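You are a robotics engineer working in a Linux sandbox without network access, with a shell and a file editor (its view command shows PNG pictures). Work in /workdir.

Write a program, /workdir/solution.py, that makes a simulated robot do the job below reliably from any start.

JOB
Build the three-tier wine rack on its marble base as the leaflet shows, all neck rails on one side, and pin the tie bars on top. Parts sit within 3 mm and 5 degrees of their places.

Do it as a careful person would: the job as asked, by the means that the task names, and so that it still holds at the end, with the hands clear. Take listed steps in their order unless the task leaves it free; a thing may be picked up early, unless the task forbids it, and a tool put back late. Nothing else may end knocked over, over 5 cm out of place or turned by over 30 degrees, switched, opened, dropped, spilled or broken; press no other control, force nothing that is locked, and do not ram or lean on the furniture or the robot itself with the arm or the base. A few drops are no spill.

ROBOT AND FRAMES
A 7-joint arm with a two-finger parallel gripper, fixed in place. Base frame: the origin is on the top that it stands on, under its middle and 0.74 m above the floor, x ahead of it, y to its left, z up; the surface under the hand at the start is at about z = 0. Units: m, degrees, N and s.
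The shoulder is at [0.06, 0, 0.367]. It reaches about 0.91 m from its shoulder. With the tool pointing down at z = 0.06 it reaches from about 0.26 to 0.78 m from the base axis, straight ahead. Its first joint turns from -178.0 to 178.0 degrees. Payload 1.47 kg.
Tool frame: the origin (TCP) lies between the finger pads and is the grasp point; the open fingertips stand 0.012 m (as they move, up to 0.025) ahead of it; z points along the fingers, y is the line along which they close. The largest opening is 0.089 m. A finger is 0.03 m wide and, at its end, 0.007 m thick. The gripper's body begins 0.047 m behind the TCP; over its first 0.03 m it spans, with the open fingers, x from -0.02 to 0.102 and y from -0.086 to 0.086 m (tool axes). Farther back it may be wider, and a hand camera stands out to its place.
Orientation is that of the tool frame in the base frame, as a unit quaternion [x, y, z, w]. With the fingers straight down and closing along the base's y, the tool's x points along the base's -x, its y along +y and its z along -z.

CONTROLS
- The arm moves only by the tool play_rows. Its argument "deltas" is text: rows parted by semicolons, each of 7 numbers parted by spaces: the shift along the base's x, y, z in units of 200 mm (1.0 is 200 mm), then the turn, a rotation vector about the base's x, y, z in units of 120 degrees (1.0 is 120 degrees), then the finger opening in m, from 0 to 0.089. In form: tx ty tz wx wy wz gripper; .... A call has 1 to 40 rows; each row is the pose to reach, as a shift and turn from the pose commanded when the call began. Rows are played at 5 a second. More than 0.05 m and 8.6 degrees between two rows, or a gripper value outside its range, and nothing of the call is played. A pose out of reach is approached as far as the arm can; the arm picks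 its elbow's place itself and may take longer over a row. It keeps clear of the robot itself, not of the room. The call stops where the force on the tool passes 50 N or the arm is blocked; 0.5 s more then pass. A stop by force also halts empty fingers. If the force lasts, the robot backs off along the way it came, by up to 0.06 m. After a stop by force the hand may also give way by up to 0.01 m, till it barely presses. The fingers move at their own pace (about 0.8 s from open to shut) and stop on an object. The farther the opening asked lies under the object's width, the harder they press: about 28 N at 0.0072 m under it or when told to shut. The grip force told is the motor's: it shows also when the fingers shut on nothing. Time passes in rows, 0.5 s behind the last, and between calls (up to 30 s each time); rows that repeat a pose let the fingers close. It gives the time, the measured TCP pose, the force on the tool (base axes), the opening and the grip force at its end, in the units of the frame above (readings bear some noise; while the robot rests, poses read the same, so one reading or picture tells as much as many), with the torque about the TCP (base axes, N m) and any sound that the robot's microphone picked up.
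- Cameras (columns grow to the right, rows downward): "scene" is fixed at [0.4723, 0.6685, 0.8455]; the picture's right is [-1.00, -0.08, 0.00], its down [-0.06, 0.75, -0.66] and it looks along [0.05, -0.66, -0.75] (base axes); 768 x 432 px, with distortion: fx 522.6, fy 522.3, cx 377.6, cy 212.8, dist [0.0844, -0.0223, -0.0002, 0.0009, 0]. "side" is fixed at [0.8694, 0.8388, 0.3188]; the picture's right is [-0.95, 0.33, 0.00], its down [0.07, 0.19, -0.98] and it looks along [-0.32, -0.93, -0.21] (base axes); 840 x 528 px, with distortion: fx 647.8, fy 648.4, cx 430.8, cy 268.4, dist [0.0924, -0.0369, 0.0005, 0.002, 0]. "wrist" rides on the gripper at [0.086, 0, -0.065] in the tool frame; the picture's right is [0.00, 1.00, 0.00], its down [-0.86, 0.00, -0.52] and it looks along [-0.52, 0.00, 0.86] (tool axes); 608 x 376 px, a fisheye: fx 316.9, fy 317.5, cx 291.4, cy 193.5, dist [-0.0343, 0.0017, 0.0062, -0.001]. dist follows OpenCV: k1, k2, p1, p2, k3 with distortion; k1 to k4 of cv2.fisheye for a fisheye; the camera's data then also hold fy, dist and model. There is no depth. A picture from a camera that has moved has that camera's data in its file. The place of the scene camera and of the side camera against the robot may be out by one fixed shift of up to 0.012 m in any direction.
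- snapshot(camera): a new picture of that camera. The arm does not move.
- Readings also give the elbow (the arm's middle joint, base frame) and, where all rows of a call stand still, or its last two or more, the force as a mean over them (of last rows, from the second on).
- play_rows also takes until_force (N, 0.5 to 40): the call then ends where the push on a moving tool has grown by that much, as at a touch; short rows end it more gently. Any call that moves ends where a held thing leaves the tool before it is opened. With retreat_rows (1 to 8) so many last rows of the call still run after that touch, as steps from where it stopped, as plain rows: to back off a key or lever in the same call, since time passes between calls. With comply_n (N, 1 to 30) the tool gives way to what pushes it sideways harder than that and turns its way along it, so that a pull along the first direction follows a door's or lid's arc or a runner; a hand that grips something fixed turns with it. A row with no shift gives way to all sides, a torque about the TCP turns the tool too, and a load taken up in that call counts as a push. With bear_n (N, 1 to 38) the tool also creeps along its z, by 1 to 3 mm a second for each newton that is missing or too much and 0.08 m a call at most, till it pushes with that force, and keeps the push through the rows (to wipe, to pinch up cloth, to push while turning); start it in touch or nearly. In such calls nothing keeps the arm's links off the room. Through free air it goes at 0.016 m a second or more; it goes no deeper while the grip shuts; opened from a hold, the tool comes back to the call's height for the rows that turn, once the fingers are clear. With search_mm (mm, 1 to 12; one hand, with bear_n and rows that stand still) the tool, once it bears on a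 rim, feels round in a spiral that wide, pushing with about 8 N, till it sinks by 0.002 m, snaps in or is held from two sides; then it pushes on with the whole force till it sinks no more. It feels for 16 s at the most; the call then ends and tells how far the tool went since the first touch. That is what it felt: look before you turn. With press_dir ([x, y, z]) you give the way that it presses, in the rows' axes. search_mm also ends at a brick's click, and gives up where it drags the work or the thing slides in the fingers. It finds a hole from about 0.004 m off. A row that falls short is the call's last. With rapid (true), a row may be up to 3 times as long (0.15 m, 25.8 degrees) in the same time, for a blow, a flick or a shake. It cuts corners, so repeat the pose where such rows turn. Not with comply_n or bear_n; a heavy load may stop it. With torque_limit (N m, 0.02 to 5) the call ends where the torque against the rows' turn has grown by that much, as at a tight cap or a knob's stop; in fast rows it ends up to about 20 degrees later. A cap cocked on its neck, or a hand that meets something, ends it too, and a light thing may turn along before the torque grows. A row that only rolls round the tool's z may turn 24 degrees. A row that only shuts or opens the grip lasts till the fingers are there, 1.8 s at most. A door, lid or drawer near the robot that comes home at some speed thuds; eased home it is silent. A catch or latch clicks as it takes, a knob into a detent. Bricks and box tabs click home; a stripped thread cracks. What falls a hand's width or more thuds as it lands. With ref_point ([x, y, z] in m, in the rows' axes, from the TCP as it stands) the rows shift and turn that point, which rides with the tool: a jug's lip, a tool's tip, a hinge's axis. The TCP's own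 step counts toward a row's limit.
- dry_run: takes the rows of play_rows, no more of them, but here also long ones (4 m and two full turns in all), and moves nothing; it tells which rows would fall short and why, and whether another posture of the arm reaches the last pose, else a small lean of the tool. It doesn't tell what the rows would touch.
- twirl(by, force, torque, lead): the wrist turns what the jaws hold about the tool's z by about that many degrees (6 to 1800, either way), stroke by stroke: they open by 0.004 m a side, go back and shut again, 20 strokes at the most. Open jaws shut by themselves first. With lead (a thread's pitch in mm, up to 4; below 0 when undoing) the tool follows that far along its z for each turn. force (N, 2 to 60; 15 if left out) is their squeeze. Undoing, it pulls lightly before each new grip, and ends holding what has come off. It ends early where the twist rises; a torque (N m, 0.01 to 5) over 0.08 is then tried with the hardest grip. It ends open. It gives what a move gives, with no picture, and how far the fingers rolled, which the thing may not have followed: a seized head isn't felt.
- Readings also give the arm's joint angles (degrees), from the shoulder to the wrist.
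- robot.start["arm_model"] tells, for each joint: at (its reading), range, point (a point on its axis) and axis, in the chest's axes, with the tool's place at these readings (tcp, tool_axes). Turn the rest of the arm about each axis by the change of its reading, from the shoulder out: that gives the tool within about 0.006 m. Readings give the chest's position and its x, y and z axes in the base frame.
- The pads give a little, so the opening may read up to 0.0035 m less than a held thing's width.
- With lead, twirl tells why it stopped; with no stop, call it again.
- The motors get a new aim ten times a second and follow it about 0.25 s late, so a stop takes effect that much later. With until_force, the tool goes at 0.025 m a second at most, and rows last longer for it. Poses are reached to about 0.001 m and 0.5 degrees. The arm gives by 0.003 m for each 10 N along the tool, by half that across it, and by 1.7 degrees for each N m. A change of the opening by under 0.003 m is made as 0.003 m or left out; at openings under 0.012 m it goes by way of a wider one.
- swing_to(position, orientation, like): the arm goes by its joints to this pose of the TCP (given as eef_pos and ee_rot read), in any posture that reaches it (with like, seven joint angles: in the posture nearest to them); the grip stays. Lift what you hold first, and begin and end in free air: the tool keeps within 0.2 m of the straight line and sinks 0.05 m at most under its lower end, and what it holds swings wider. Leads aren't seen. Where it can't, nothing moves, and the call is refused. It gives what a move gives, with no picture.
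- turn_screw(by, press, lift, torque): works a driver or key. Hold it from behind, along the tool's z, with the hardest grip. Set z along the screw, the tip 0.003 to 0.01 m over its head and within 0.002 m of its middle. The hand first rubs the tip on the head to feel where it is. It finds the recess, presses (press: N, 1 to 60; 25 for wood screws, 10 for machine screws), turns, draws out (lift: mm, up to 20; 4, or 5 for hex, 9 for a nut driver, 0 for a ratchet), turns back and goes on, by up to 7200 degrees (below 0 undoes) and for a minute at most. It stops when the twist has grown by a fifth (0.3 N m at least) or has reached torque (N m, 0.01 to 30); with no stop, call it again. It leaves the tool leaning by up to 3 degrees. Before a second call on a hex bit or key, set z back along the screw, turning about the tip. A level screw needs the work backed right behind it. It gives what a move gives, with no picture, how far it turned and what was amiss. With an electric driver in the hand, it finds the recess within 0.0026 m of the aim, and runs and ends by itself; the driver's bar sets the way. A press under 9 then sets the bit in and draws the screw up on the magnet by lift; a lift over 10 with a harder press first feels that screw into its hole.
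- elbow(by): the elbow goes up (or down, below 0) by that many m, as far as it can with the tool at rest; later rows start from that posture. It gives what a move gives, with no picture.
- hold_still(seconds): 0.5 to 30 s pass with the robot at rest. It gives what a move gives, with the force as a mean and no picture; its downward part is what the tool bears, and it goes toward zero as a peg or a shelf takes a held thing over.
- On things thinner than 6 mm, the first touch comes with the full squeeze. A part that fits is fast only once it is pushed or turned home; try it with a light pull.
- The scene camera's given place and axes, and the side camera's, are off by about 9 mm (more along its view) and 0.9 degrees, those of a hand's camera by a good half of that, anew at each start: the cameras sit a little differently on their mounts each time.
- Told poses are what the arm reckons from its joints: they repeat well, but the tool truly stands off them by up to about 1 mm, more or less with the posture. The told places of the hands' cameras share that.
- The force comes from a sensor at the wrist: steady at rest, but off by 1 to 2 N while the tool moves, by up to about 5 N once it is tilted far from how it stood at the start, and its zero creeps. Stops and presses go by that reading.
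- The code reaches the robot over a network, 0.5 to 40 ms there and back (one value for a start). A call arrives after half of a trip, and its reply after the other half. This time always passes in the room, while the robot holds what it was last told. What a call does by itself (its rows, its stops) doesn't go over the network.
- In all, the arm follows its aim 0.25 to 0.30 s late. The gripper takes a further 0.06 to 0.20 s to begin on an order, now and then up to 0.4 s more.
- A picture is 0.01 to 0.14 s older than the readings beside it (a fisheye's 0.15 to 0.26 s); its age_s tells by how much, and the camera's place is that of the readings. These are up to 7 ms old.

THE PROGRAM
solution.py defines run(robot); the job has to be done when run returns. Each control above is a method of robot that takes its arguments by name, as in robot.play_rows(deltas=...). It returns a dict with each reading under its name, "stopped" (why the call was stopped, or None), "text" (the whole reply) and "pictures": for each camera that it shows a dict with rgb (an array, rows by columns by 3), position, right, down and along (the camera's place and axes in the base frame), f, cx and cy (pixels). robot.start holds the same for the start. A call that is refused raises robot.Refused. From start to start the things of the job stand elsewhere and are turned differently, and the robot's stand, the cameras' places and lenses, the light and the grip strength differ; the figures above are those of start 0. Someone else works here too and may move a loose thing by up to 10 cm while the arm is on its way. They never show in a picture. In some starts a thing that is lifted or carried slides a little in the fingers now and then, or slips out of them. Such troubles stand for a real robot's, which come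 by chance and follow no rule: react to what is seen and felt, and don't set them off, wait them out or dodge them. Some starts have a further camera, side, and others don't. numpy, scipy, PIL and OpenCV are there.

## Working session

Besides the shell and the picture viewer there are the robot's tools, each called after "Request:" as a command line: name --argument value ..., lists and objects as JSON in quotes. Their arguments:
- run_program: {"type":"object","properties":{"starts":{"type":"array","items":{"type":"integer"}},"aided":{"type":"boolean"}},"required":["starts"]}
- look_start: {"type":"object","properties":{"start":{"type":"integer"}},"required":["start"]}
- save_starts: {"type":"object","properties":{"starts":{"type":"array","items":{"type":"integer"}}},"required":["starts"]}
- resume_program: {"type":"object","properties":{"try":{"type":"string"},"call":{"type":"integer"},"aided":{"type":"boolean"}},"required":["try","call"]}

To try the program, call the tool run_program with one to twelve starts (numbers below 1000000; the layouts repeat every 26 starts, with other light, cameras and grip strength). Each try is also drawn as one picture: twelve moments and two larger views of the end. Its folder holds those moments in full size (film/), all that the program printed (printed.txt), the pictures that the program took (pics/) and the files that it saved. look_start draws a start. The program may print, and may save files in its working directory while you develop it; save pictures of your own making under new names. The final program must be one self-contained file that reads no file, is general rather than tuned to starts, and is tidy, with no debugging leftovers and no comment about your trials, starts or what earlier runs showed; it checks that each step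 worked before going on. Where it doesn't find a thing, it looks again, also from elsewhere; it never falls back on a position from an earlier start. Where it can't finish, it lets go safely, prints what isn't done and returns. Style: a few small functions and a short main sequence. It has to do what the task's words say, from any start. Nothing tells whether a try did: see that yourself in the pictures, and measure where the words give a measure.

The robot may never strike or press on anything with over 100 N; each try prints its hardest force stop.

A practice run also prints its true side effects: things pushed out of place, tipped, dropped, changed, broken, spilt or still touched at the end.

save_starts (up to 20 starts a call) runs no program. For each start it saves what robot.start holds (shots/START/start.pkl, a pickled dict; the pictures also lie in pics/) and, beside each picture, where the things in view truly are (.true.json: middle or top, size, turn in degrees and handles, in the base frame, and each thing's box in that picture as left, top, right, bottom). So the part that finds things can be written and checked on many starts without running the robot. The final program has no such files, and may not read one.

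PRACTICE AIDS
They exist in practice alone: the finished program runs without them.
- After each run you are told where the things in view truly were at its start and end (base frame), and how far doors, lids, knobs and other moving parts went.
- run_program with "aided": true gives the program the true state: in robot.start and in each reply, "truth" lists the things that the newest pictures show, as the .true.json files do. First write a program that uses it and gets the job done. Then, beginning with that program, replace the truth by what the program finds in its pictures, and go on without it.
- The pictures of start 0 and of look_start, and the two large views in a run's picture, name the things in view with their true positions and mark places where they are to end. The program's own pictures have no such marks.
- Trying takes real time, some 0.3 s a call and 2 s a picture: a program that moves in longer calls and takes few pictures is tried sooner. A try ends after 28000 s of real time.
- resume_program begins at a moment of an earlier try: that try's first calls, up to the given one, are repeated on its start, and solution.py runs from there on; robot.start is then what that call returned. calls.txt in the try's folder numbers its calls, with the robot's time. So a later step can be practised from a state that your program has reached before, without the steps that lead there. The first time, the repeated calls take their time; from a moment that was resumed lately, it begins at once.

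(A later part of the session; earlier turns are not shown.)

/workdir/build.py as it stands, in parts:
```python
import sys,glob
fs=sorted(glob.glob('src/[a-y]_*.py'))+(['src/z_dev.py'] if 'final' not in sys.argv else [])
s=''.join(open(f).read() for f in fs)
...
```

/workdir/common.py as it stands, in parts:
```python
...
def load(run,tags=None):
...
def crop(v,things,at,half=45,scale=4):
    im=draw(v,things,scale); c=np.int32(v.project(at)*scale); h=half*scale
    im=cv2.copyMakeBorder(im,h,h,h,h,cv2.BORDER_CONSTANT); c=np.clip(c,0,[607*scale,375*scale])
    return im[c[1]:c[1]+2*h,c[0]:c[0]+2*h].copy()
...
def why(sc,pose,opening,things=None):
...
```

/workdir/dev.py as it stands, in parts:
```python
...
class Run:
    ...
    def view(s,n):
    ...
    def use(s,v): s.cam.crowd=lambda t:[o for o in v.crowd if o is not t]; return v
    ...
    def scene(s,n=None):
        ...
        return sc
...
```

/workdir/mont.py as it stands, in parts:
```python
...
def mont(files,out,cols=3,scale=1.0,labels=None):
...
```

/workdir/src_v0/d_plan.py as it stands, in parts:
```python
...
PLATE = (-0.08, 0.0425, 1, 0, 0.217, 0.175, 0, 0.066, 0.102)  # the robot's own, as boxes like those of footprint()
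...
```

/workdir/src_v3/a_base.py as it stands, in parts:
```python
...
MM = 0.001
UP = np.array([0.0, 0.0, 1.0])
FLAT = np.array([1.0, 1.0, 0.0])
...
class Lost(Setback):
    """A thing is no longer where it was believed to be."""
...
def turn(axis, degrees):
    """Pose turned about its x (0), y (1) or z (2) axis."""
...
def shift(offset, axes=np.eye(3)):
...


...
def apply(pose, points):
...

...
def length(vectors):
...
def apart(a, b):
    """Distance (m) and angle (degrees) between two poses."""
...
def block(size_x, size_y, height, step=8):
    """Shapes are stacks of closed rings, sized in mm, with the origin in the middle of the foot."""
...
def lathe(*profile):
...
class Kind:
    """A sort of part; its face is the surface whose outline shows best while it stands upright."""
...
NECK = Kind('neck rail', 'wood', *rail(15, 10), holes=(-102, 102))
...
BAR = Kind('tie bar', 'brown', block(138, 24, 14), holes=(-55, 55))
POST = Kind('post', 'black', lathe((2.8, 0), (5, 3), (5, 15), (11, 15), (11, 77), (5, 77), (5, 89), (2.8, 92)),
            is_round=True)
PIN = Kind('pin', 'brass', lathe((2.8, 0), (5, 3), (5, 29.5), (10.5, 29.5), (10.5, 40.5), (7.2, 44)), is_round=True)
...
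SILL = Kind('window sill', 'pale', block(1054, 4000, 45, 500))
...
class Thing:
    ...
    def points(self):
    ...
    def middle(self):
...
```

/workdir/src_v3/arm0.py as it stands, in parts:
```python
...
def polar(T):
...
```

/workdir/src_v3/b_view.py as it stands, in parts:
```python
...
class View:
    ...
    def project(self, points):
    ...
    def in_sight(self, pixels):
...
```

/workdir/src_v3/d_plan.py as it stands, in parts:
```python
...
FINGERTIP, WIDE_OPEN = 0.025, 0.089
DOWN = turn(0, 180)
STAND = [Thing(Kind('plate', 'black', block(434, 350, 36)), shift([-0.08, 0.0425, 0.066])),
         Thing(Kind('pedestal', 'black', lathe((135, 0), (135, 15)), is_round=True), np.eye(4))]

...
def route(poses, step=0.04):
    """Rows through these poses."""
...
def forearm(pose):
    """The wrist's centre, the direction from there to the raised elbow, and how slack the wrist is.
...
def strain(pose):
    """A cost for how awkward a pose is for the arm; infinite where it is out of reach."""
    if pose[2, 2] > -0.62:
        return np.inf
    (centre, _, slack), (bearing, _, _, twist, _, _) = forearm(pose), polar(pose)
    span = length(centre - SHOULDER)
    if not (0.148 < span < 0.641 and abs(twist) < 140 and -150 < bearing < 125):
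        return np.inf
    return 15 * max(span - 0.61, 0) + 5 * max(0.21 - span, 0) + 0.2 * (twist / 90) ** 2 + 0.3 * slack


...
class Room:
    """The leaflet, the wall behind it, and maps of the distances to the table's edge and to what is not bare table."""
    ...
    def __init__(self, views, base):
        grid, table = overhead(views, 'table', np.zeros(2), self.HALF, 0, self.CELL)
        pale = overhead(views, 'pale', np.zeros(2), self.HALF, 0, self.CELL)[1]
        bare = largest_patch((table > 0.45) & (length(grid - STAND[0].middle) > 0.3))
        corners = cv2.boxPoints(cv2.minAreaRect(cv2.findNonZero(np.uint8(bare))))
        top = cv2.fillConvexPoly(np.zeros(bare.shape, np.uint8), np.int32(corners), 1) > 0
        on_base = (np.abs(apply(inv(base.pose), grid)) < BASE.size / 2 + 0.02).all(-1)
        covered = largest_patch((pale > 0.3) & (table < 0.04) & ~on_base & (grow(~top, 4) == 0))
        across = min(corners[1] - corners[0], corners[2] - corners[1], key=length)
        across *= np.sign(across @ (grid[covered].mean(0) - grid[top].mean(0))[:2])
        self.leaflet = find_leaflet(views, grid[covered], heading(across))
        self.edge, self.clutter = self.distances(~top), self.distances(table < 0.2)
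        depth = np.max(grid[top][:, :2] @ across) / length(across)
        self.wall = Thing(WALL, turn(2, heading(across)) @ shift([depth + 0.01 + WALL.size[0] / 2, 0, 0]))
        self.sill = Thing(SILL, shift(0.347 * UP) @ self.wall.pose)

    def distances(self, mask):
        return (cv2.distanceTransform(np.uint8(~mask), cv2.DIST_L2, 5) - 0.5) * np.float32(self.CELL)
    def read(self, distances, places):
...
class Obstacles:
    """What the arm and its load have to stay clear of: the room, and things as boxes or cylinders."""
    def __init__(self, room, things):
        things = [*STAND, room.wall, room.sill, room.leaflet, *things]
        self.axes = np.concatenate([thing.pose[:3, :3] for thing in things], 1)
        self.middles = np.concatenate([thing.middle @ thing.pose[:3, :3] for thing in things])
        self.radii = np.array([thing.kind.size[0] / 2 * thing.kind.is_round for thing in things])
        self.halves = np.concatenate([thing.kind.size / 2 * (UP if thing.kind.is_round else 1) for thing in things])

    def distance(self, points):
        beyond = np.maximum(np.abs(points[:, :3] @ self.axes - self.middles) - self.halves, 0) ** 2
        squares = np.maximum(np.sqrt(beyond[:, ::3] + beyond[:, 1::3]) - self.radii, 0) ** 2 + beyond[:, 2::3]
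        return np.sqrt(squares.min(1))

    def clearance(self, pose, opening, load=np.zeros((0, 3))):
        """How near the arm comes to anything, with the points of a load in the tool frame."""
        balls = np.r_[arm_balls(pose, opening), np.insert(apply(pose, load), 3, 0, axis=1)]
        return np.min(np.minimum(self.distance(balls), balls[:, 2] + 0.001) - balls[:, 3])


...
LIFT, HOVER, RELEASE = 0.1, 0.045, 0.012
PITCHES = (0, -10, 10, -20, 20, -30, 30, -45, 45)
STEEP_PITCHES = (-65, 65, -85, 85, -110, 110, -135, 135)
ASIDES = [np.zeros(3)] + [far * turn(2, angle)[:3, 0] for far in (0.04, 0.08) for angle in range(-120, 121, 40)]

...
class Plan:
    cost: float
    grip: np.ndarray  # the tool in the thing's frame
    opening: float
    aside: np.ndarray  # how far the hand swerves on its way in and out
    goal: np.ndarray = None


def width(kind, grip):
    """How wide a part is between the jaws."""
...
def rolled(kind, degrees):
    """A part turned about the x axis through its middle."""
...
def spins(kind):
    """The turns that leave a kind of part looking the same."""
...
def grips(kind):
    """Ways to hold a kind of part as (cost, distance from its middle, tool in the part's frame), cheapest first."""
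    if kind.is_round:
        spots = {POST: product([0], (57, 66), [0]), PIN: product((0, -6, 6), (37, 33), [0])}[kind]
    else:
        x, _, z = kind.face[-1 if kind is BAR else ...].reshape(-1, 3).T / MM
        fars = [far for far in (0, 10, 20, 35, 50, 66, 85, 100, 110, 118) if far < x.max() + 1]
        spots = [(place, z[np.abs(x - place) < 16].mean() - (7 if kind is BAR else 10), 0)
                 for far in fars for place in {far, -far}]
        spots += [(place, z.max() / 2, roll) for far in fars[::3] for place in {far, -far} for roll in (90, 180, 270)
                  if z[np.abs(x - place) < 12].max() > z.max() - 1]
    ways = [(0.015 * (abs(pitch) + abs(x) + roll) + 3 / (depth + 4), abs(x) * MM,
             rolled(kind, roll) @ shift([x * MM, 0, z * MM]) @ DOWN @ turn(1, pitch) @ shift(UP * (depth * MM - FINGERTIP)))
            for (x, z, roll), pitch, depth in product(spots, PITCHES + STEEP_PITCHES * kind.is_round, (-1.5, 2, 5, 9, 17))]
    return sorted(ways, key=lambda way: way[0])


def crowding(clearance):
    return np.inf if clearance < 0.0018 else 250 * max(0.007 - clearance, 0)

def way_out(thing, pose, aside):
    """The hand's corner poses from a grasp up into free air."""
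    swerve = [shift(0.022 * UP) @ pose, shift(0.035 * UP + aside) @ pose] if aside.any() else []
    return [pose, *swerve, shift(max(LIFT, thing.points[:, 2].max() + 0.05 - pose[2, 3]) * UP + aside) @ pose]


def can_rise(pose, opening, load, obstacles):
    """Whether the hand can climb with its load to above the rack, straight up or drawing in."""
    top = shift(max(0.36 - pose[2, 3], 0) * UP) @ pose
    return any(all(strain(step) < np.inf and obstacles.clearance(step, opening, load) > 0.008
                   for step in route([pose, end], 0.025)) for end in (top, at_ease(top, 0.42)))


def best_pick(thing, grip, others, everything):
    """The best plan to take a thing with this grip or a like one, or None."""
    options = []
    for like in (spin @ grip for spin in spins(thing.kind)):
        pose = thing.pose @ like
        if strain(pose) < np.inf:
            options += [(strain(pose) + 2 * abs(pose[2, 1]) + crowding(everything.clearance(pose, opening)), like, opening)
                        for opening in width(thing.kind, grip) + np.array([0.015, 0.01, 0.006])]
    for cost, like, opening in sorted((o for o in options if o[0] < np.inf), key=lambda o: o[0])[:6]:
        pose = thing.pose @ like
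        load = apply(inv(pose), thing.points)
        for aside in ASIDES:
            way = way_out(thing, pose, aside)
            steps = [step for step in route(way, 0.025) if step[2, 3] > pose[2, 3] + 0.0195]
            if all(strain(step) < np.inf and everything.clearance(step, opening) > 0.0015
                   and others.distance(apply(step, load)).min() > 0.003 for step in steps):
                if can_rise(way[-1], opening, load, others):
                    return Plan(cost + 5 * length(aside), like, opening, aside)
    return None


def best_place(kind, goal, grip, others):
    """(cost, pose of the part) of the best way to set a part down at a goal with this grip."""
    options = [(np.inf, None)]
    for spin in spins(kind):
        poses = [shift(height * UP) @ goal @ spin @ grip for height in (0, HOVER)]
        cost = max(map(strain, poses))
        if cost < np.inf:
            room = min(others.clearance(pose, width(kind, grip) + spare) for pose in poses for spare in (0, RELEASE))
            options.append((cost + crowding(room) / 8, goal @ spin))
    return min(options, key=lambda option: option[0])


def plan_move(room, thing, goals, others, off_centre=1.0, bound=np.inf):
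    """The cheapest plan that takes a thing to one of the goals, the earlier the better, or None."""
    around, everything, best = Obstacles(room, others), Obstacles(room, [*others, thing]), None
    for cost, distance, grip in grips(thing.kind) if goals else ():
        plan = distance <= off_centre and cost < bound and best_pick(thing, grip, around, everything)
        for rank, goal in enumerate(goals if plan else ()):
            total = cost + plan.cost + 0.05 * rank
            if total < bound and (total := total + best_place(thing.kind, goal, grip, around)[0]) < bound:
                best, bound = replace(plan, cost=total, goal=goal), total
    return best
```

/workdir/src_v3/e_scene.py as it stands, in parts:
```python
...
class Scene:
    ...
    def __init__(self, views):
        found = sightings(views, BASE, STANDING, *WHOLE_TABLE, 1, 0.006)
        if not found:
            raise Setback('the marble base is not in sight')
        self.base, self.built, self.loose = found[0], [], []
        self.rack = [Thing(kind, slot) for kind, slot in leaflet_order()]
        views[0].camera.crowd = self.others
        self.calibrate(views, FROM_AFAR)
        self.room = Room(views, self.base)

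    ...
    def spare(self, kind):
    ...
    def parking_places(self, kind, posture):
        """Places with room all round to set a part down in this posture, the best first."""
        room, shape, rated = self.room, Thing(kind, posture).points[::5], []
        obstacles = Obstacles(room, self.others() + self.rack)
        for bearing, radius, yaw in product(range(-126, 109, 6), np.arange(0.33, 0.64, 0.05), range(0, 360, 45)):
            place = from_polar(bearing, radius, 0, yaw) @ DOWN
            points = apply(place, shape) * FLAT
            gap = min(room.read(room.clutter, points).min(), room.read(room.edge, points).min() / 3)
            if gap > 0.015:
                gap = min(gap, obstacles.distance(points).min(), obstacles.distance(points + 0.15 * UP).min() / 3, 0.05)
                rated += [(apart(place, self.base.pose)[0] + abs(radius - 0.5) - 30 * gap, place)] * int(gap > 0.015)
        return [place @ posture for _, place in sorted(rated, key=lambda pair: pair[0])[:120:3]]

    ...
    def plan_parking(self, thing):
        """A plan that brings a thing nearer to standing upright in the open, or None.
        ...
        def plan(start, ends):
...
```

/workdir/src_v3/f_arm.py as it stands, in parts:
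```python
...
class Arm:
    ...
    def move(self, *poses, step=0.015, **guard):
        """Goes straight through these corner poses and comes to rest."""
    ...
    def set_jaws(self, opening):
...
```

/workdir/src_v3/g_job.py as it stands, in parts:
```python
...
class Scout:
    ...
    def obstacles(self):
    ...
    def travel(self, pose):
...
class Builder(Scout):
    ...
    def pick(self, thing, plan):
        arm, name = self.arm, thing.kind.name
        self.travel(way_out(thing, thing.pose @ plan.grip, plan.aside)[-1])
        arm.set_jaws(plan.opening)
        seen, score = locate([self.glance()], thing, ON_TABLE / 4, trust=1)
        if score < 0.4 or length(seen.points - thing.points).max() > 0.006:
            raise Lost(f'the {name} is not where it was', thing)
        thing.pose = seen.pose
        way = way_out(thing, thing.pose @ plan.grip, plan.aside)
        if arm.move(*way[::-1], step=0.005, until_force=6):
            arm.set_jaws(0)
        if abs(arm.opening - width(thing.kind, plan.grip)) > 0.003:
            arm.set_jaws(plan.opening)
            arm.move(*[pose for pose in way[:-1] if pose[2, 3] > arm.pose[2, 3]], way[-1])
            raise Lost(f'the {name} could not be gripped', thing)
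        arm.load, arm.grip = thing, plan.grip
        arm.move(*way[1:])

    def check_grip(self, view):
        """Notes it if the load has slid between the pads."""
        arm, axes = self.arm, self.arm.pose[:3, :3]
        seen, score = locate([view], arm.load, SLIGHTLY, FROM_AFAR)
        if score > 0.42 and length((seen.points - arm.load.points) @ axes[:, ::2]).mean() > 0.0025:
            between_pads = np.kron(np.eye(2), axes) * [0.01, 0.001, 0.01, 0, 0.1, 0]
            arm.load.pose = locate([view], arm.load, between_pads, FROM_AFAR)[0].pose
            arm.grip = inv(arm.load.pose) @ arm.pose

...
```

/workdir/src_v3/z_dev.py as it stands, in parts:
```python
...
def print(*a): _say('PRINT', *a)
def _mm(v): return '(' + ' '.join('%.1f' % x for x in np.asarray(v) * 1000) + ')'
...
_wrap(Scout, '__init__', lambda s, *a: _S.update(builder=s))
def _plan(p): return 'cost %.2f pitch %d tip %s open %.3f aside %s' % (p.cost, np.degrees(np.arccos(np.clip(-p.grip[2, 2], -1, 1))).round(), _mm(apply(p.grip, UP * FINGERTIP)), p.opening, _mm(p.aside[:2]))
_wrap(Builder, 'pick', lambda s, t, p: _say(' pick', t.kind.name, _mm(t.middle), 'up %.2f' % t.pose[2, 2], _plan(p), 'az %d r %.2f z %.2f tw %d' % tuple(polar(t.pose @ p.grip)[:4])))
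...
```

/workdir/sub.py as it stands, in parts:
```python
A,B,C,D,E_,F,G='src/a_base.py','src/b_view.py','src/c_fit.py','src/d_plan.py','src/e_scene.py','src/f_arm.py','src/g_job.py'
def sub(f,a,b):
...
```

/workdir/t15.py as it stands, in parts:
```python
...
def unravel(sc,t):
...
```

View /workdir/v/a.png

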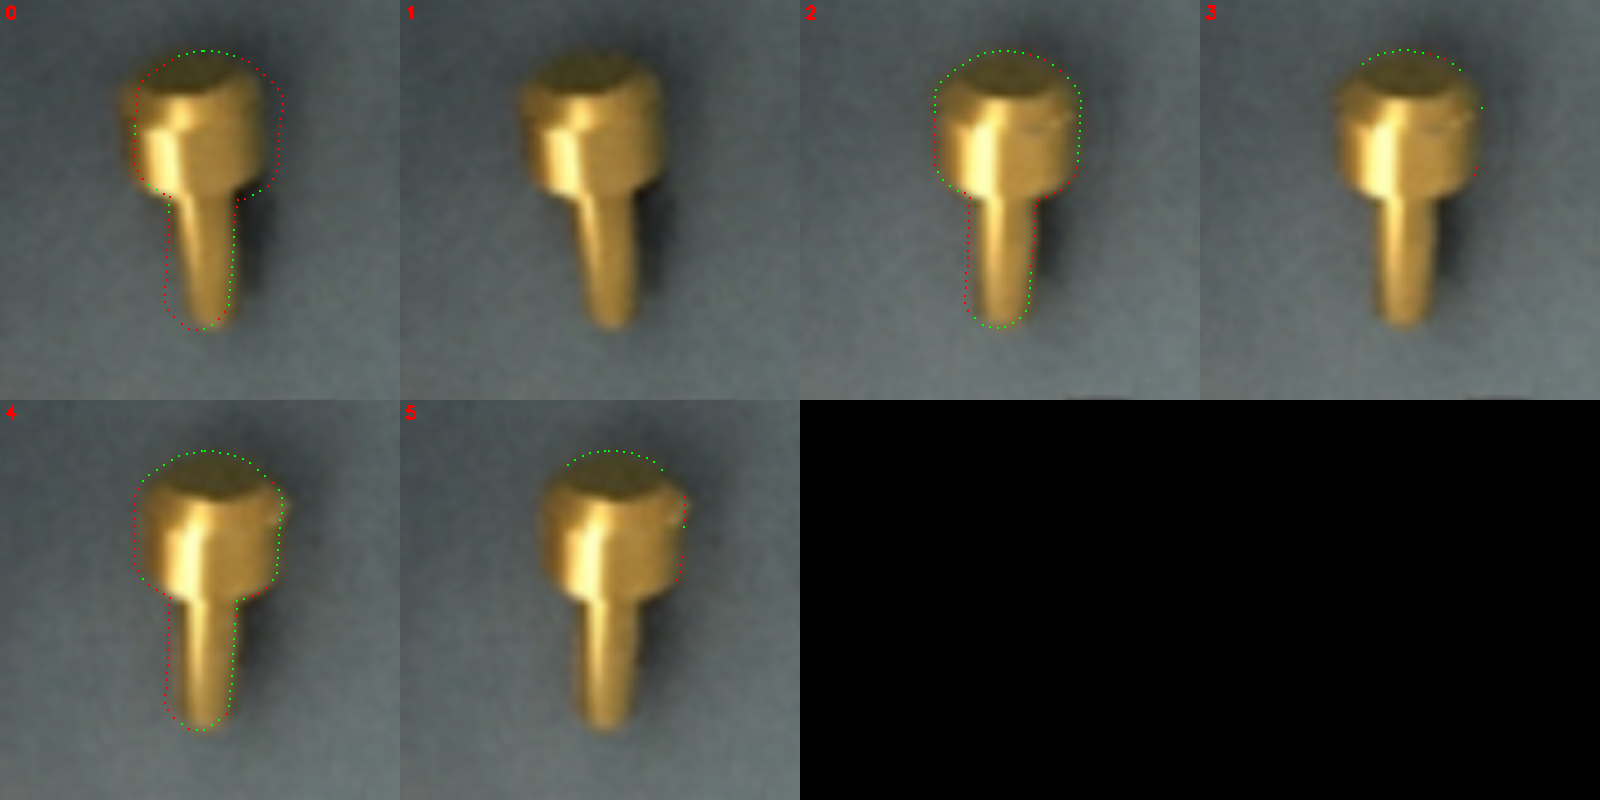

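```bash
cd /workdir; cat mc/o3.txt; cat >> common.py <<'E'
def diag(sc,t):
    from collections import Counter
    others=sc.others(t); around,ev=Obstacles(sc.room,others),Obstacles(sc.room,others+[t]); C=Counter(); best=(-1,)
    for cost,d,g in grips(t.kind):
        ok=False
        for like in (s@g for s in spins(t.kind)):
            pose=t.pose@like
            if strain(pose)==np.inf: C['strain']+=1; continue
            op=width(t.kind,g)+0.01; c=ev.clearance(pose,op); best=max(best,(round(c,4),np.round(polar(pose),2).tolist()))
            if c<0.0018: C['clear '+why(sc,pose,op)[0][1]]+=1; continue
            ok=True
        if ok: C['pick' if best_pick(t,g,around,ev) else 'way']+=1
    print(t.kind.name,np.round(t.middle,3),dict(C),best)
E
cat > t19.py <<'E'
from dev import *
r=Run(259); sc=r.scene(118); t=min(sc.spare(PIN),key=lambda t:length(t.middle)); diag(sc,t)
ims=[]
for n in r.pics:
    v=r.use(r.view(n))
    if v.in_sight(v.project(t.middle[None]))[0] and (n<60 or 460<n<490): ims.append((n,crop(v,[t,*STAND],t.middle,75,2)))
mont([i for n,i in ims][:15],'v/a.png',5,labels=[n for n,i in ims][:15])
E
python3 t19.py; grep "pick pin (14" runs/015_start233/trace.txt
```

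```text
pin [0.145 0.08  0.022] {'strain': 11022, 'clear plate': 956, 'way': 103, 'clear table': 10} (np.float64(0.0052), [41.77, 0.14, 0.05, -8.87, 0.12, 0.78])
 404 1068.8  pick pin (147.4 79.7 22.0) up 1.00 cost 1.55 pitch 30 tip (5.0 -0.0 35.3) open 0.036 aside (6.9 -39.4) az 37 r 0.13 z 0.06 tw -37
```

View /workdir/v/a.png

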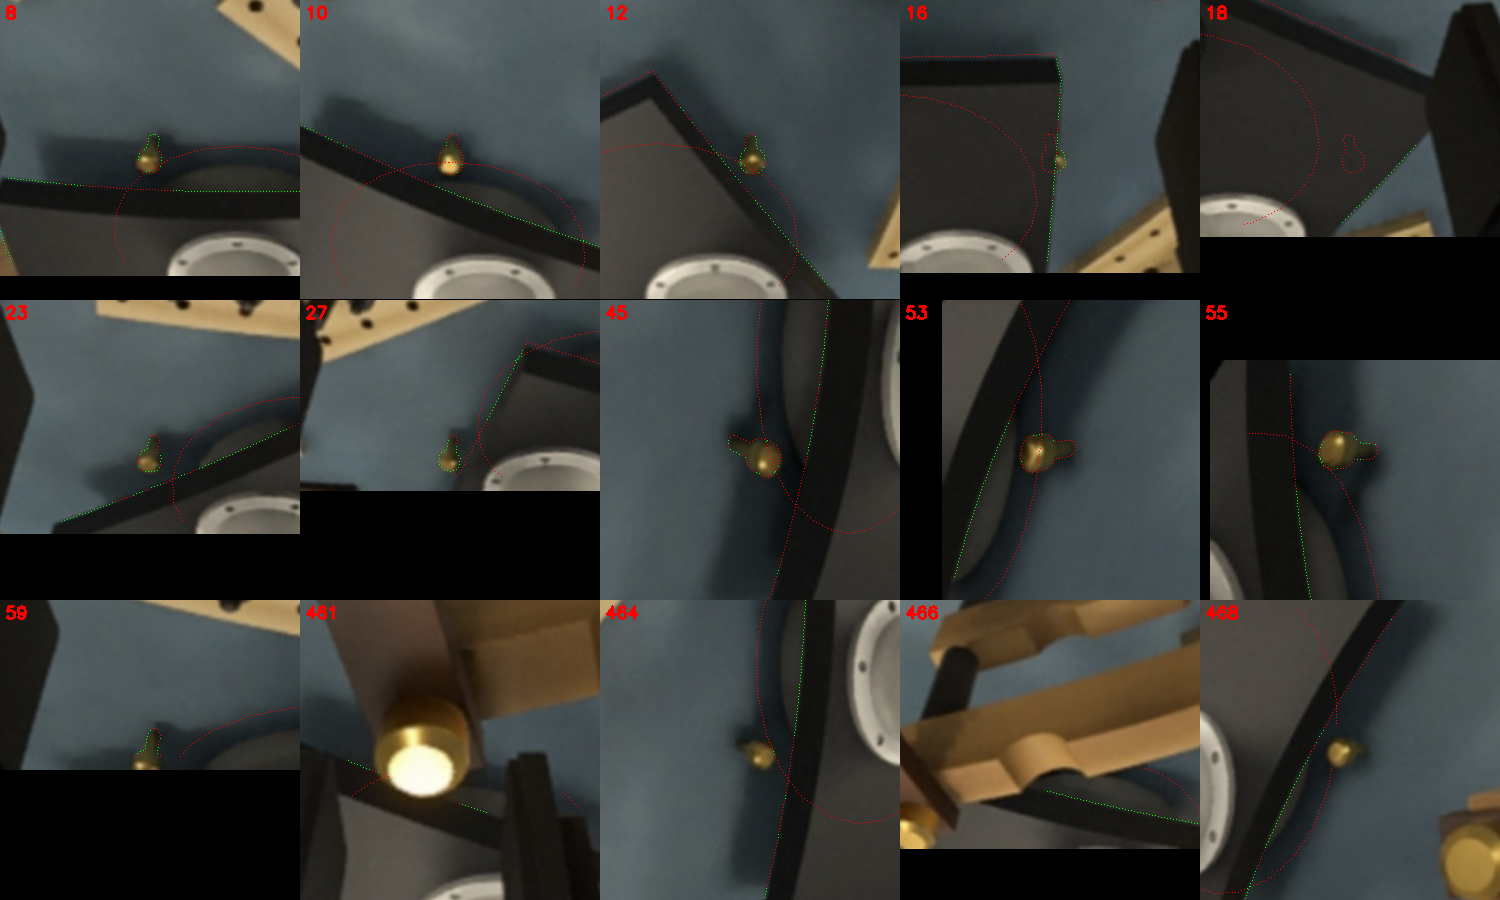

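```bash
cd /workdir; cat mc/o3.txt; cat > t19.py <<'E'
from mc1 import *
for L in range(26):
    N=pickle.load(open(f'mc/n{L}.pkl','rb'))
    for i,r in enumerate(N['rec']):
        s=[forearm(p)[2] for p in r['path']]
        if max(s)>0.75: print(L,i,r['state']['loose'][r['k']][0][:5],'%.1f %.1f max %.1f end %.1f'%(s[0],max(s[:8]),max(s),s[-1]),np.round(polar(r['path'][0])[[1,3,4,5]],2),end=' | ')
E
python3 t19.py
```

```text
0 14 tie b 0.8 0.8 max 0.8 end 0.0 [ 0.34 70.43 -0.   -0.  ] | 0 15 tie b 1.7 1.7 max 1.7 end 0.0 [  0.21 -89.83  -0.     0.  ] | 1 2 belly 0.0 0.0 max 1.0 end 0.6 [ 0.74 22.57  0.07 -0.16] | 1 21 pin 1.1 1.1 max 1.1 end 0.0 [  0.24 -46.22  -0.     0.  ] | 2 3 tie b 1.7 1.7 max 1.7 end 0.0 [ 0.21 -0.45 -0.    0.  ] | 2 17 tie b 1.4 1.4 max 1.4 end 0.0 [ 0.26 72.02 -0.   -0.  ] | 3 2 tie b 1.1 1.1 max 1.1 end 0.0 [ 1.800e-01 -8.024e+01  3.400e-01  6.000e-02] | 3 16 tie b 1.7 1.7 max 1.7 end 0.0 [ 0.21 77.2  -0.   -0.  ] | 4 2 neck  0.0 0.0 max 1.0 end 0.0 [ 0.8  16.3   0.15 -0.5 ] | 4 3 belly 0.4 0.5 max 1.3 end 0.0 [ 0.81 31.62  0.41 -0.67] | 4 16 tie b 0.9 0.9 max 0.9 end 0.0 [  0.34 -57.11  -0.     0.  ] | 4 17 tie b 1.7 1.7 max 1.7 end 0.0 [ 0.21 41.54 -0.   -0.  ] | 5 1 belly 0.0 0.0 max 1.8 end 1.8 [ 0.78 22.3   0.2  -0.48] | 5 2 neck  0.0 0.0 max 0.9 end 0.0 [ 0.8  20.42  0.18 -0.49] | 5 4 belly 0.3 0.3 max 1.4 end 0.0 [ 0.81 34.26  0.44 -0.65] | 5 17 tie b 1.6 1.6 max 1.6 end 0.0 [  0.23 -77.68  -0.     0.  ] | 5 20 pin 0.9 0.9 max 0.9 end 0.0 [ 0.27 -5.01 -0.    0.  ] | 6 1 belly 0.0 0.0 max 0.8 end 0.6 [ 0.77 38.35  0.32 -0.41] | 6 14 tie b 1.7 1.7 max 1.7 end 0.0 [  0.21 -69.57  -0.     0.  ] | 6 15 tie b 0.9 0.9 max 0.9 end 0.0 [  0.19 -29.34   0.09   0.15] | 6 18 pin 0.8 0.8 max 0.8 end 0.0 [ 0.3  -1.54 -0.    0.  ] | 6 19 pin 0.9 0.9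 max 0.9 end 0.0 [  0.29 -13.    -0.     0.  ] | 7 3 tie b 0.9 0.9 max 0.9 end 0.0 [  0.19 -16.49   0.05   0.17] | 7 16 tie b 0.9 0.9 max 0.9 end 0.0 [ 0.33 -0.   -0.    0.  ] | 8 2 belly 0.2 0.2 max 1.0 end 0.0 [ 0.76 25.22  0.22 -0.47] | 8 15 tie b 1.8 1.8 max 1.8 end 0.0 [ 0.21 50.81 -0.   -0.  ] | 8 16 tie b 1.7 1.7 max 1.7 end 0.0 [  0.21 -66.4   -0.     0.  ] | 9 21 pin 0.8 0.8 max 0.8 end 0.0 [ 0.3   2.64 -0.   -0.  ] | 9 22 pin 0.9 0.9 max 0.9 end 0.0 [  0.28 -52.27  -0.     0.  ] | 10 3 belly 0.6 0.6 max 1.9 end 0.0 [ 0.82 27.12  0.36 -0.7 ] | 10 17 tie b 1.6 1.6 max 1.6 end 0.0 [ 0.23 28.42 -0.   -0.  ] | 11 1 belly 0.0 0.0 max 1.3 end 1.3 [ 0.74 22.99  0.14 -0.32] | 11 2 belly 0.6 0.6 max 2.8 end 1.6 [ 0.83 21.43  0.29 -0.73] | 11 3 tie b 1.7 1.7 max 1.7 end 0.0 [ 0.21 41.6  -0.   -0.  ] | 11 20 pin 0.8 0.8 max 0.8 end 0.0 [ 0.29 -0.76 -0.    0.  ] | 12 3 tie b 1.7 1.7 max 1.7 end 0.0 [ 0.21 21.43 -0.   -0.  ] | 12 17 tie b 1.1 1.1 max 1.1 end 0.0 [ 0.3  56.22 -0.   -0.  ] | 13 2 tie b 1.6 1.6 max 1.6 end 0.0 [  0.22 -31.31  -0.     0.  ] | 13 16 tie b 1.4 1.4 max 1.4 end 0.0 [ 0.26 46.69 -0.   -0.  ] | 14 0 neck  0.0 0.0 max 1.3 end 1.3 [ 0.74 34.84  0.2  -0.29] | 14 3 tie b 1.1 1.1 max 1.1 end 0.0 [ 0.2  44.87 -0.12  0.12] | 15 2 belly 0.3 0.4 max 1.7 end 0.0 [ 0.81 33.6   0.43 -0.65] | 15 15 tie b 1.2 1.2 max 1.2 end 0.0 [ 0.28 39.47 -0.   -0.  ] | 15 16 tie b 1.5 1.5 max 1.5 end 0.0 [  0.24 -24.78  -0.     0.  ] | 15 20 pin 0.8 0.8 max 0.8 end 0.0 [ 0.3   1.91 -0.   -0.  ] | 16 0 neck  0.0 0.0 max 1.5 end 1.5 [ 0.8  16.15  0.15 -0.5 ] | 16 1 belly 0.0 0.0 max 1.3 end 1.3 [ 0.74 24.88  0.15 -0.32] | 16 2 belly 0.0 0.0 max 1.1 end 0.0 [ 0.79 16.75  0.15 -0.5 ] | 16 3 belly 0.0 0.0 max 0.9 end 0.8 [ 0.8  28.6   0.25 -0.46] | 16 17 tie b 1.1 1.1 max 1.1 end 0.0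 [ 0.29 53.85 -0.   -0.  ] | 17 2 belly 0.4 0.4 max 1.8 end 0.0 [ 0.82 30.59  0.4  -0.68] | 17 17 tie b 1.2 1.2 max 1.2 end 0.0 [ 0.28 59.74 -0.   -0.  ] | 18 14 tie b 1.1 1.1 max 1.1 end 0.0 [2.4000e-01 1.0884e+02 1.7000e-01 6.0000e-02] | 19 1 belly 0.0 0.0 max 0.8 end 0.0 [ 0.78 31.95  0.28 -0.44] | 19 15 tie b 0.9 0.9 max 0.9 end 0.0 [  0.34 -78.52  -0.     0.  ] | 19 18 pin 1.0 1.0 max 1.0 end 0.0 [ 0.27 -1.57 -0.    0.  ] | 20 0 neck  0.0 0.0 max 1.3 end 1.3 [ 0.75 19.91  0.12 -0.33] | 20 1 belly 0.0 0.0 max 0.9 end 0.9 [ 0.75 27.65  0.16 -0.31] | 20 2 belly 0.0 0.0 max 0.9 end 0.0 [ 0.79 29.98  0.26 -0.45] | 21 1 belly 0.1 0.1 max 1.0 end 0.0 [ 0.77 23.76  0.21 -0.48] | 21 2 belly 0.2 0.2 max 1.2 end 0.0 [ 0.78  8.8   0.08 -0.52] | 21 3 belly 0.0 0.0 max 0.9 end 0.0 [ 0.79 24.06  0.21 -0.48] | 21 17 tie b 0.9 0.9 max 0.9 end 0.0 [  0.33 -38.31  -0.     0.  ] | 22 2 neck  0.0 0.0 max 1.0 end 0.0 [ 0.8  23.61  0.21 -0.48] | 22 17 tie b 1.7 1.7 max 1.7 end 0.0 [ 0.21 -4.07 -0.    0.  ] | 23 0 neck  0.0 0.0 max 1.5 end 1.5 [ 0.75 13.3   0.08 -0.34] | 23 3 belly 0.0 0.0 max 0.9 end 0.0 [ 0.81  8.66  0.08 -0.52] | 23 4 tie b 1.1 1.1 max 1.1 end 0.0 [  0.18 -30.07   0.09   0.15] | 23 18 tie b 1.1 1.1 max 1.1 end 0.0 [  0.29 -47.22  -0.     0.  ] | 24 2 tie b 0.8 0.8 max 0.8 end 0.0 [ 1.500e-01  8.469e+01 -5.200e-01  5.000e-02] | 25 2 tie b 0.8 0.8 max 0.8 end 0.0 [  0.35 -20.02  -0.     0.  ] | 
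```

```bash
cd /workdir; cat > e.py <<'E'
from sub import *
sub(D,"if not (0.148 < span < 0.641 and abs(twist) < 140 and -150 < bearing < 125):","if not (0.148 < span < 0.641 and slack < 2.1 and abs(twist) < 140 and -150 < bearing < 125):")
sub(D,"""    def distance(self, points):
        beyond = np.maximum(np.abs(points[:, :3] @ self.axes - self.middles) - self.halves, 0) ** 2
        squares = np.maximum(np.sqrt(beyond[:, ::3] + beyond[:, 1::3]) - self.radii, 0) ** 2 + beyond[:, 2::3]
        return np.sqrt(squares.min(1))
""","""    def distances(self, points):
        \"\"\"From each of the points (rows) to each of the things (columns).\"\"\"
        beyond = np.maximum(np.abs(points[:, :3] @ self.axes - self.middles) - self.halves, 0) ** 2
        return np.sqrt(np.maximum(np.sqrt(beyond[:, ::3] + beyond[:, 1::3]) - self.radii, 0) ** 2 + beyond[:, 2::3])
""")
sub(D,"return np.min(np.minimum(self.distance(balls), balls[:, 2] + 0.001) - balls[:, 3])","return min(np.min(self.distances(balls).T - balls[:, 3]), 1.6 * np.min(balls[:, 2] - balls[:, 3]))")
sub(E_,"obstacles.distance(points).min(), obstacles.distance(points + 0.15 * UP)","obstacles.distances(points).min(), obstacles.distances(points + 0.15 * UP)")
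sub(D,"ASIDES = [np.zeros(3)] + [far * turn(2, angle)[:3, 0] for far in (0.04, 0.08) for angle in range(-120, 121, 40)]",
"""ASIDES = [far * turn(2, angle)[:3, 0] for far in (0.04, 0.08) for angle in range(-120, 121, 40)]
SWERVES = [[]] + [[0.022 * UP, 0.035 * UP + aside] for aside in ASIDES] + [[0.012 * UP + aside] for aside in ASIDES]""")
sub(D,"    aside: np.ndarray  # how far the hand swerves on its way in and out","    swerve: list  # the corners of the hand's way in and out, from the grasp")
s=open(D).read(); a=s.index("    if kind.is_round:\n        spots"); b=s.index("    return sorted(ways")
s=s[:a]+'''    if kind.is_round:
        spots = [(0, z, 0) for z in {POST: (57, 66), PIN: (37, 33)}[kind]]
        holds = product(PITCHES + STEEP_PITCHES, (0, -8, 8), (3, 5, 9, 17))
    else:
        x, _, z = kind.face[-1 if kind is BAR else ...].reshape(-1, 3).T / MM
        fars = [far for far in (0, 10, 20, 35, 50, 66, 85, 100, 110, 118) if far < x.max() + 1]
        spots = [(place, z[np.abs(x - place) < 16].mean() - (7 if kind is BAR else 10), 0)
                 for far in fars for place in {far, -far}]
        spots += [(place, z.max() / 2, roll) for far in fars[::3] for place in {far, -far} for roll in (90, 180, 270)
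                  if z[np.abs(x - place) < 12].max() > z.max() - 1]
        holds = product(PITCHES, [0], (-1.5, 2, 5, 9, 17))
    ways = [(0.015 * (abs(pitch) + abs(x) + roll + 2 * abs(side)) + 3 / (depth + 4), abs(x) * MM,
             rolled(kind, roll) @ shift([x * MM, 0, z * MM]) @ DOWN @ turn(1, pitch)
             @ shift([side * MM, 0, depth * MM - FINGERTIP]))
            for (x, z, roll), (pitch, side, depth) in product(spots, holds)]
'''+s[b:]
a=s.index("def way_out"); b=s.index("def can_rise")
s=s[:a]+'''def way_out(thing, pose, swerve):
    """The hand's corner poses from a grasp up into free air."""
    offsets = [np.zeros(3), *swerve]
    offsets.append(offsets[-1] * FLAT + max(LIFT, thing.points[:, 2].max() + 0.05 - pose[2, 3]) * UP)
    return [shift(offset) @ pose for offset in offsets]


def is_passable(way, opening, load, others, everything):
    """Whether the open hand gets in this way and the load out; going straight up, it may graze what it touches now."""
    gaps = others.distances(apply(way[0], load)).min(0)
    for step in route(way, 0.025):
        upward = length((step - way[0])[:2, 3]) < MM
        limits = np.where(gaps > 0.004, 0.003, gaps - upward)
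        if (strain(step) == np.inf or everything.clearance(step, opening) < 0.0015
                or np.any(others.distances(apply(step, load)).min(0) <= limits)):
            return False
    return True


'''+s[b:]
a=s.index("def best_pick"); b=s.index("def best_place")
s=s[:a]+'''def best_pick(thing, grip, others, everything, failed=()):
    """The best plan to take a thing with this grip or a like one, or None; it shuns hand poses that have failed."""
    options = []
    for like in (spin @ grip for spin in spins(thing.kind)):
        pose = thing.pose @ like
        if abs(pose[2, 1]) < 0.7 and (cost := strain(pose)) < np.inf:
            cost += 2 * abs(pose[2, 1]) + sum(all(np.less(apart(pose, tried), (0.012, 18))) for tried in failed)
            options += [(cost + crowding(everything.clearance(pose, opening)), like, opening)
                        for opening in width(thing.kind, grip) + np.array([0.015, 0.01, 0.006])]
    for cost, like, opening in sorted((o for o in options if o[0] < np.inf), key=lambda o: o[0])[:6]:
        load = apply(inv(like), thing.kind.rings.reshape(-1, 3))
        for swerve in SWERVES:
            way = way_out(thing, thing.pose @ like, swerve)
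            if is_passable(way, opening, load, others, everything) and can_rise(way[-1], opening, load, others):
                return Plan(cost + 5 * length((way[-1] - way[0])[:2, 3]), like, opening, swerve)
    return None


'''+s[b:]
open(D,'w').write(s)
sub(D,"best_pick(thing, grip, around, everything)","best_pick(thing, grip, around, everything, room.failed_grasps)")
sub(D,"        self.sill = Thing(SILL, shift(0.347 * UP) @ self.wall.pose)\n","        self.sill = Thing(SILL, shift(0.347 * UP) @ self.wall.pose)\n        self.failed_grasps = []\n")
sub(G,"self.travel(way_out(thing, thing.pose @ plan.grip, plan.aside)[-1])","self.travel(way_out(thing, thing.pose @ plan.grip, plan.swerve)[-1])")
s=open(G).read(); a=s.index("        way = way_out(thing, thing.pose @ plan.grip, plan.aside)"); b=s.index("    def check_grip")
s=s[:a]+'''        way = way_out(thing, thing.pose @ plan.grip, plan.swerve)
        try:
            if arm.move(*way[::-1], step=0.005, until_force=6):
                arm.set_jaws(0)
            if abs(arm.opening - width(thing.kind, plan.grip)) > 0.003:
                arm.set_jaws(plan.opening)
                raise Lost(f'the {name} could not be gripped', thing)
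            arm.load, arm.grip = thing, plan.grip
            arm.move(*way[1:])
        except Setback:
            self.scene.room.failed_grasps.append(way[0])
            arm.move(*[pose for pose in way[:-1] if pose[2, 3] > arm.pose[2, 3]], way[-1])
            raise

'''+s[b:]
open(G,'w').write(s)
sub(E_,"views[0].camera.crowd = self.others","views[0].camera.crowd = lambda thing: [PLATE, *self.others(thing)]")
sub(D,"""STAND = [Thing(Kind('plate', 'black', block(434, 350, 36)), shift([-0.08, 0.0425, 0.066])),
         Thing(Kind('pedestal', 'black', lathe((135, 0), (135, 15)), is_round=True), np.eye(4))]""",
"""PLATE = Thing(Kind('mounting plate', 'black', block(434, 350, 36)), shift([-0.08, 0.0425, 0.066]))
PEDESTAL = Thing(Kind('pedestal', 'black', lathe((135, 0), (135, 15)), is_round=True), np.eye(4))""")
sub(D,"STAND[0].middle","PLATE.middle"); sub(D,"[*STAND, room.wall","[PLATE, PEDESTAL, room.wall")
sub('src/z_dev.py',"_mm(p.aside[:2])","[_mm(x) for x in p.swerve[-1:]]")
sub('dev.py',"KINDS={","STAND=[PLATE,PEDESTAL]; Room.failed_grasps=()\nKINDS={")
E
python3 e.py; cat > t19.py <<'E'
from t15 import *
r=Run(259); sc=r.scene(118); t=min(sc.spare(PIN),key=lambda t:length(t.middle)); unravel(sc,t)
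r=Run(261); sc=r.scene(473); t=[t for t in sc.spare(PIN) if not t.upright][0]; unravel(sc,t)
r=Run(265); sc=r.scene(461); t=[t for t in sc.spare(PIN) if not t.upright][0]; unravel(sc,t)
sc=Run(228).scene()
for t in sc.spare(NECK): print(sc.plan_parking(t) is not None)
E
python3 t19.py; cat mc/o3.txt
```

```text
pin [0.145 0.08  0.022] up 1.00 later 1.80
   (1.16, [40.88, 0.12, 0.05, -37.98, 0.32, 0.41], array([-0.004,  0.002,  0.025])) 11.9 s
   at [54.0, 0.49, 0.05, -0.0, 0.0, 0.52]
pin [0.342 0.388 0.022] up 1.00 later 0.47
pin [ 0.474 -0.458  0.009] up 0.21 later 1.80
   (3.25, [-46.79, 0.63, 0.03, 51.62, 0.26, 0.12], array([0.004, 0.001, 0.045])) 15.2 s
   at [-6.0, 0.5, 0.03, 0.0, -0.0, -0.12]
pin [ 0.537 -0.05   0.009] up 0.21 later 1.80
   (1.57, [-6.0, 0.5, 0.03, 0.0, -0.0, 0.58], array([-0.002, -0.001,  0.028])) 10.2 s
   at [-70.68, 0.29, 0.05, 81.16, 0.78, -0.12]
pin [ 0.177 -0.275  0.029] up 1.00 later 0.69
pin [ 0.415 -0.076  0.009] up 0.21 later 1.80
   (1.91, [-12.12, 0.36, 0.03, 1.39, -0.0, 0.12], array([ 0.005, -0.   ,  0.033])) 17.3 s
   at [-78.82, 0.58, 0.03, 90.82, -0.12, -0.0]
pin [ 0.181 -0.567  0.009] up 0.21 later 1.80
   (1.36, [-80.53, 0.58, 0.03, 92.53, 0.84, 0.04], array([-0.005,  0.   ,  0.03 ])) 9.0 s
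   at [-60.89, 0.42, 0.06, -32.96, 0.28, 0.44]
pin [ 0.267 -0.352  0.029] up 1.00 later 0.84
True
False
560
```

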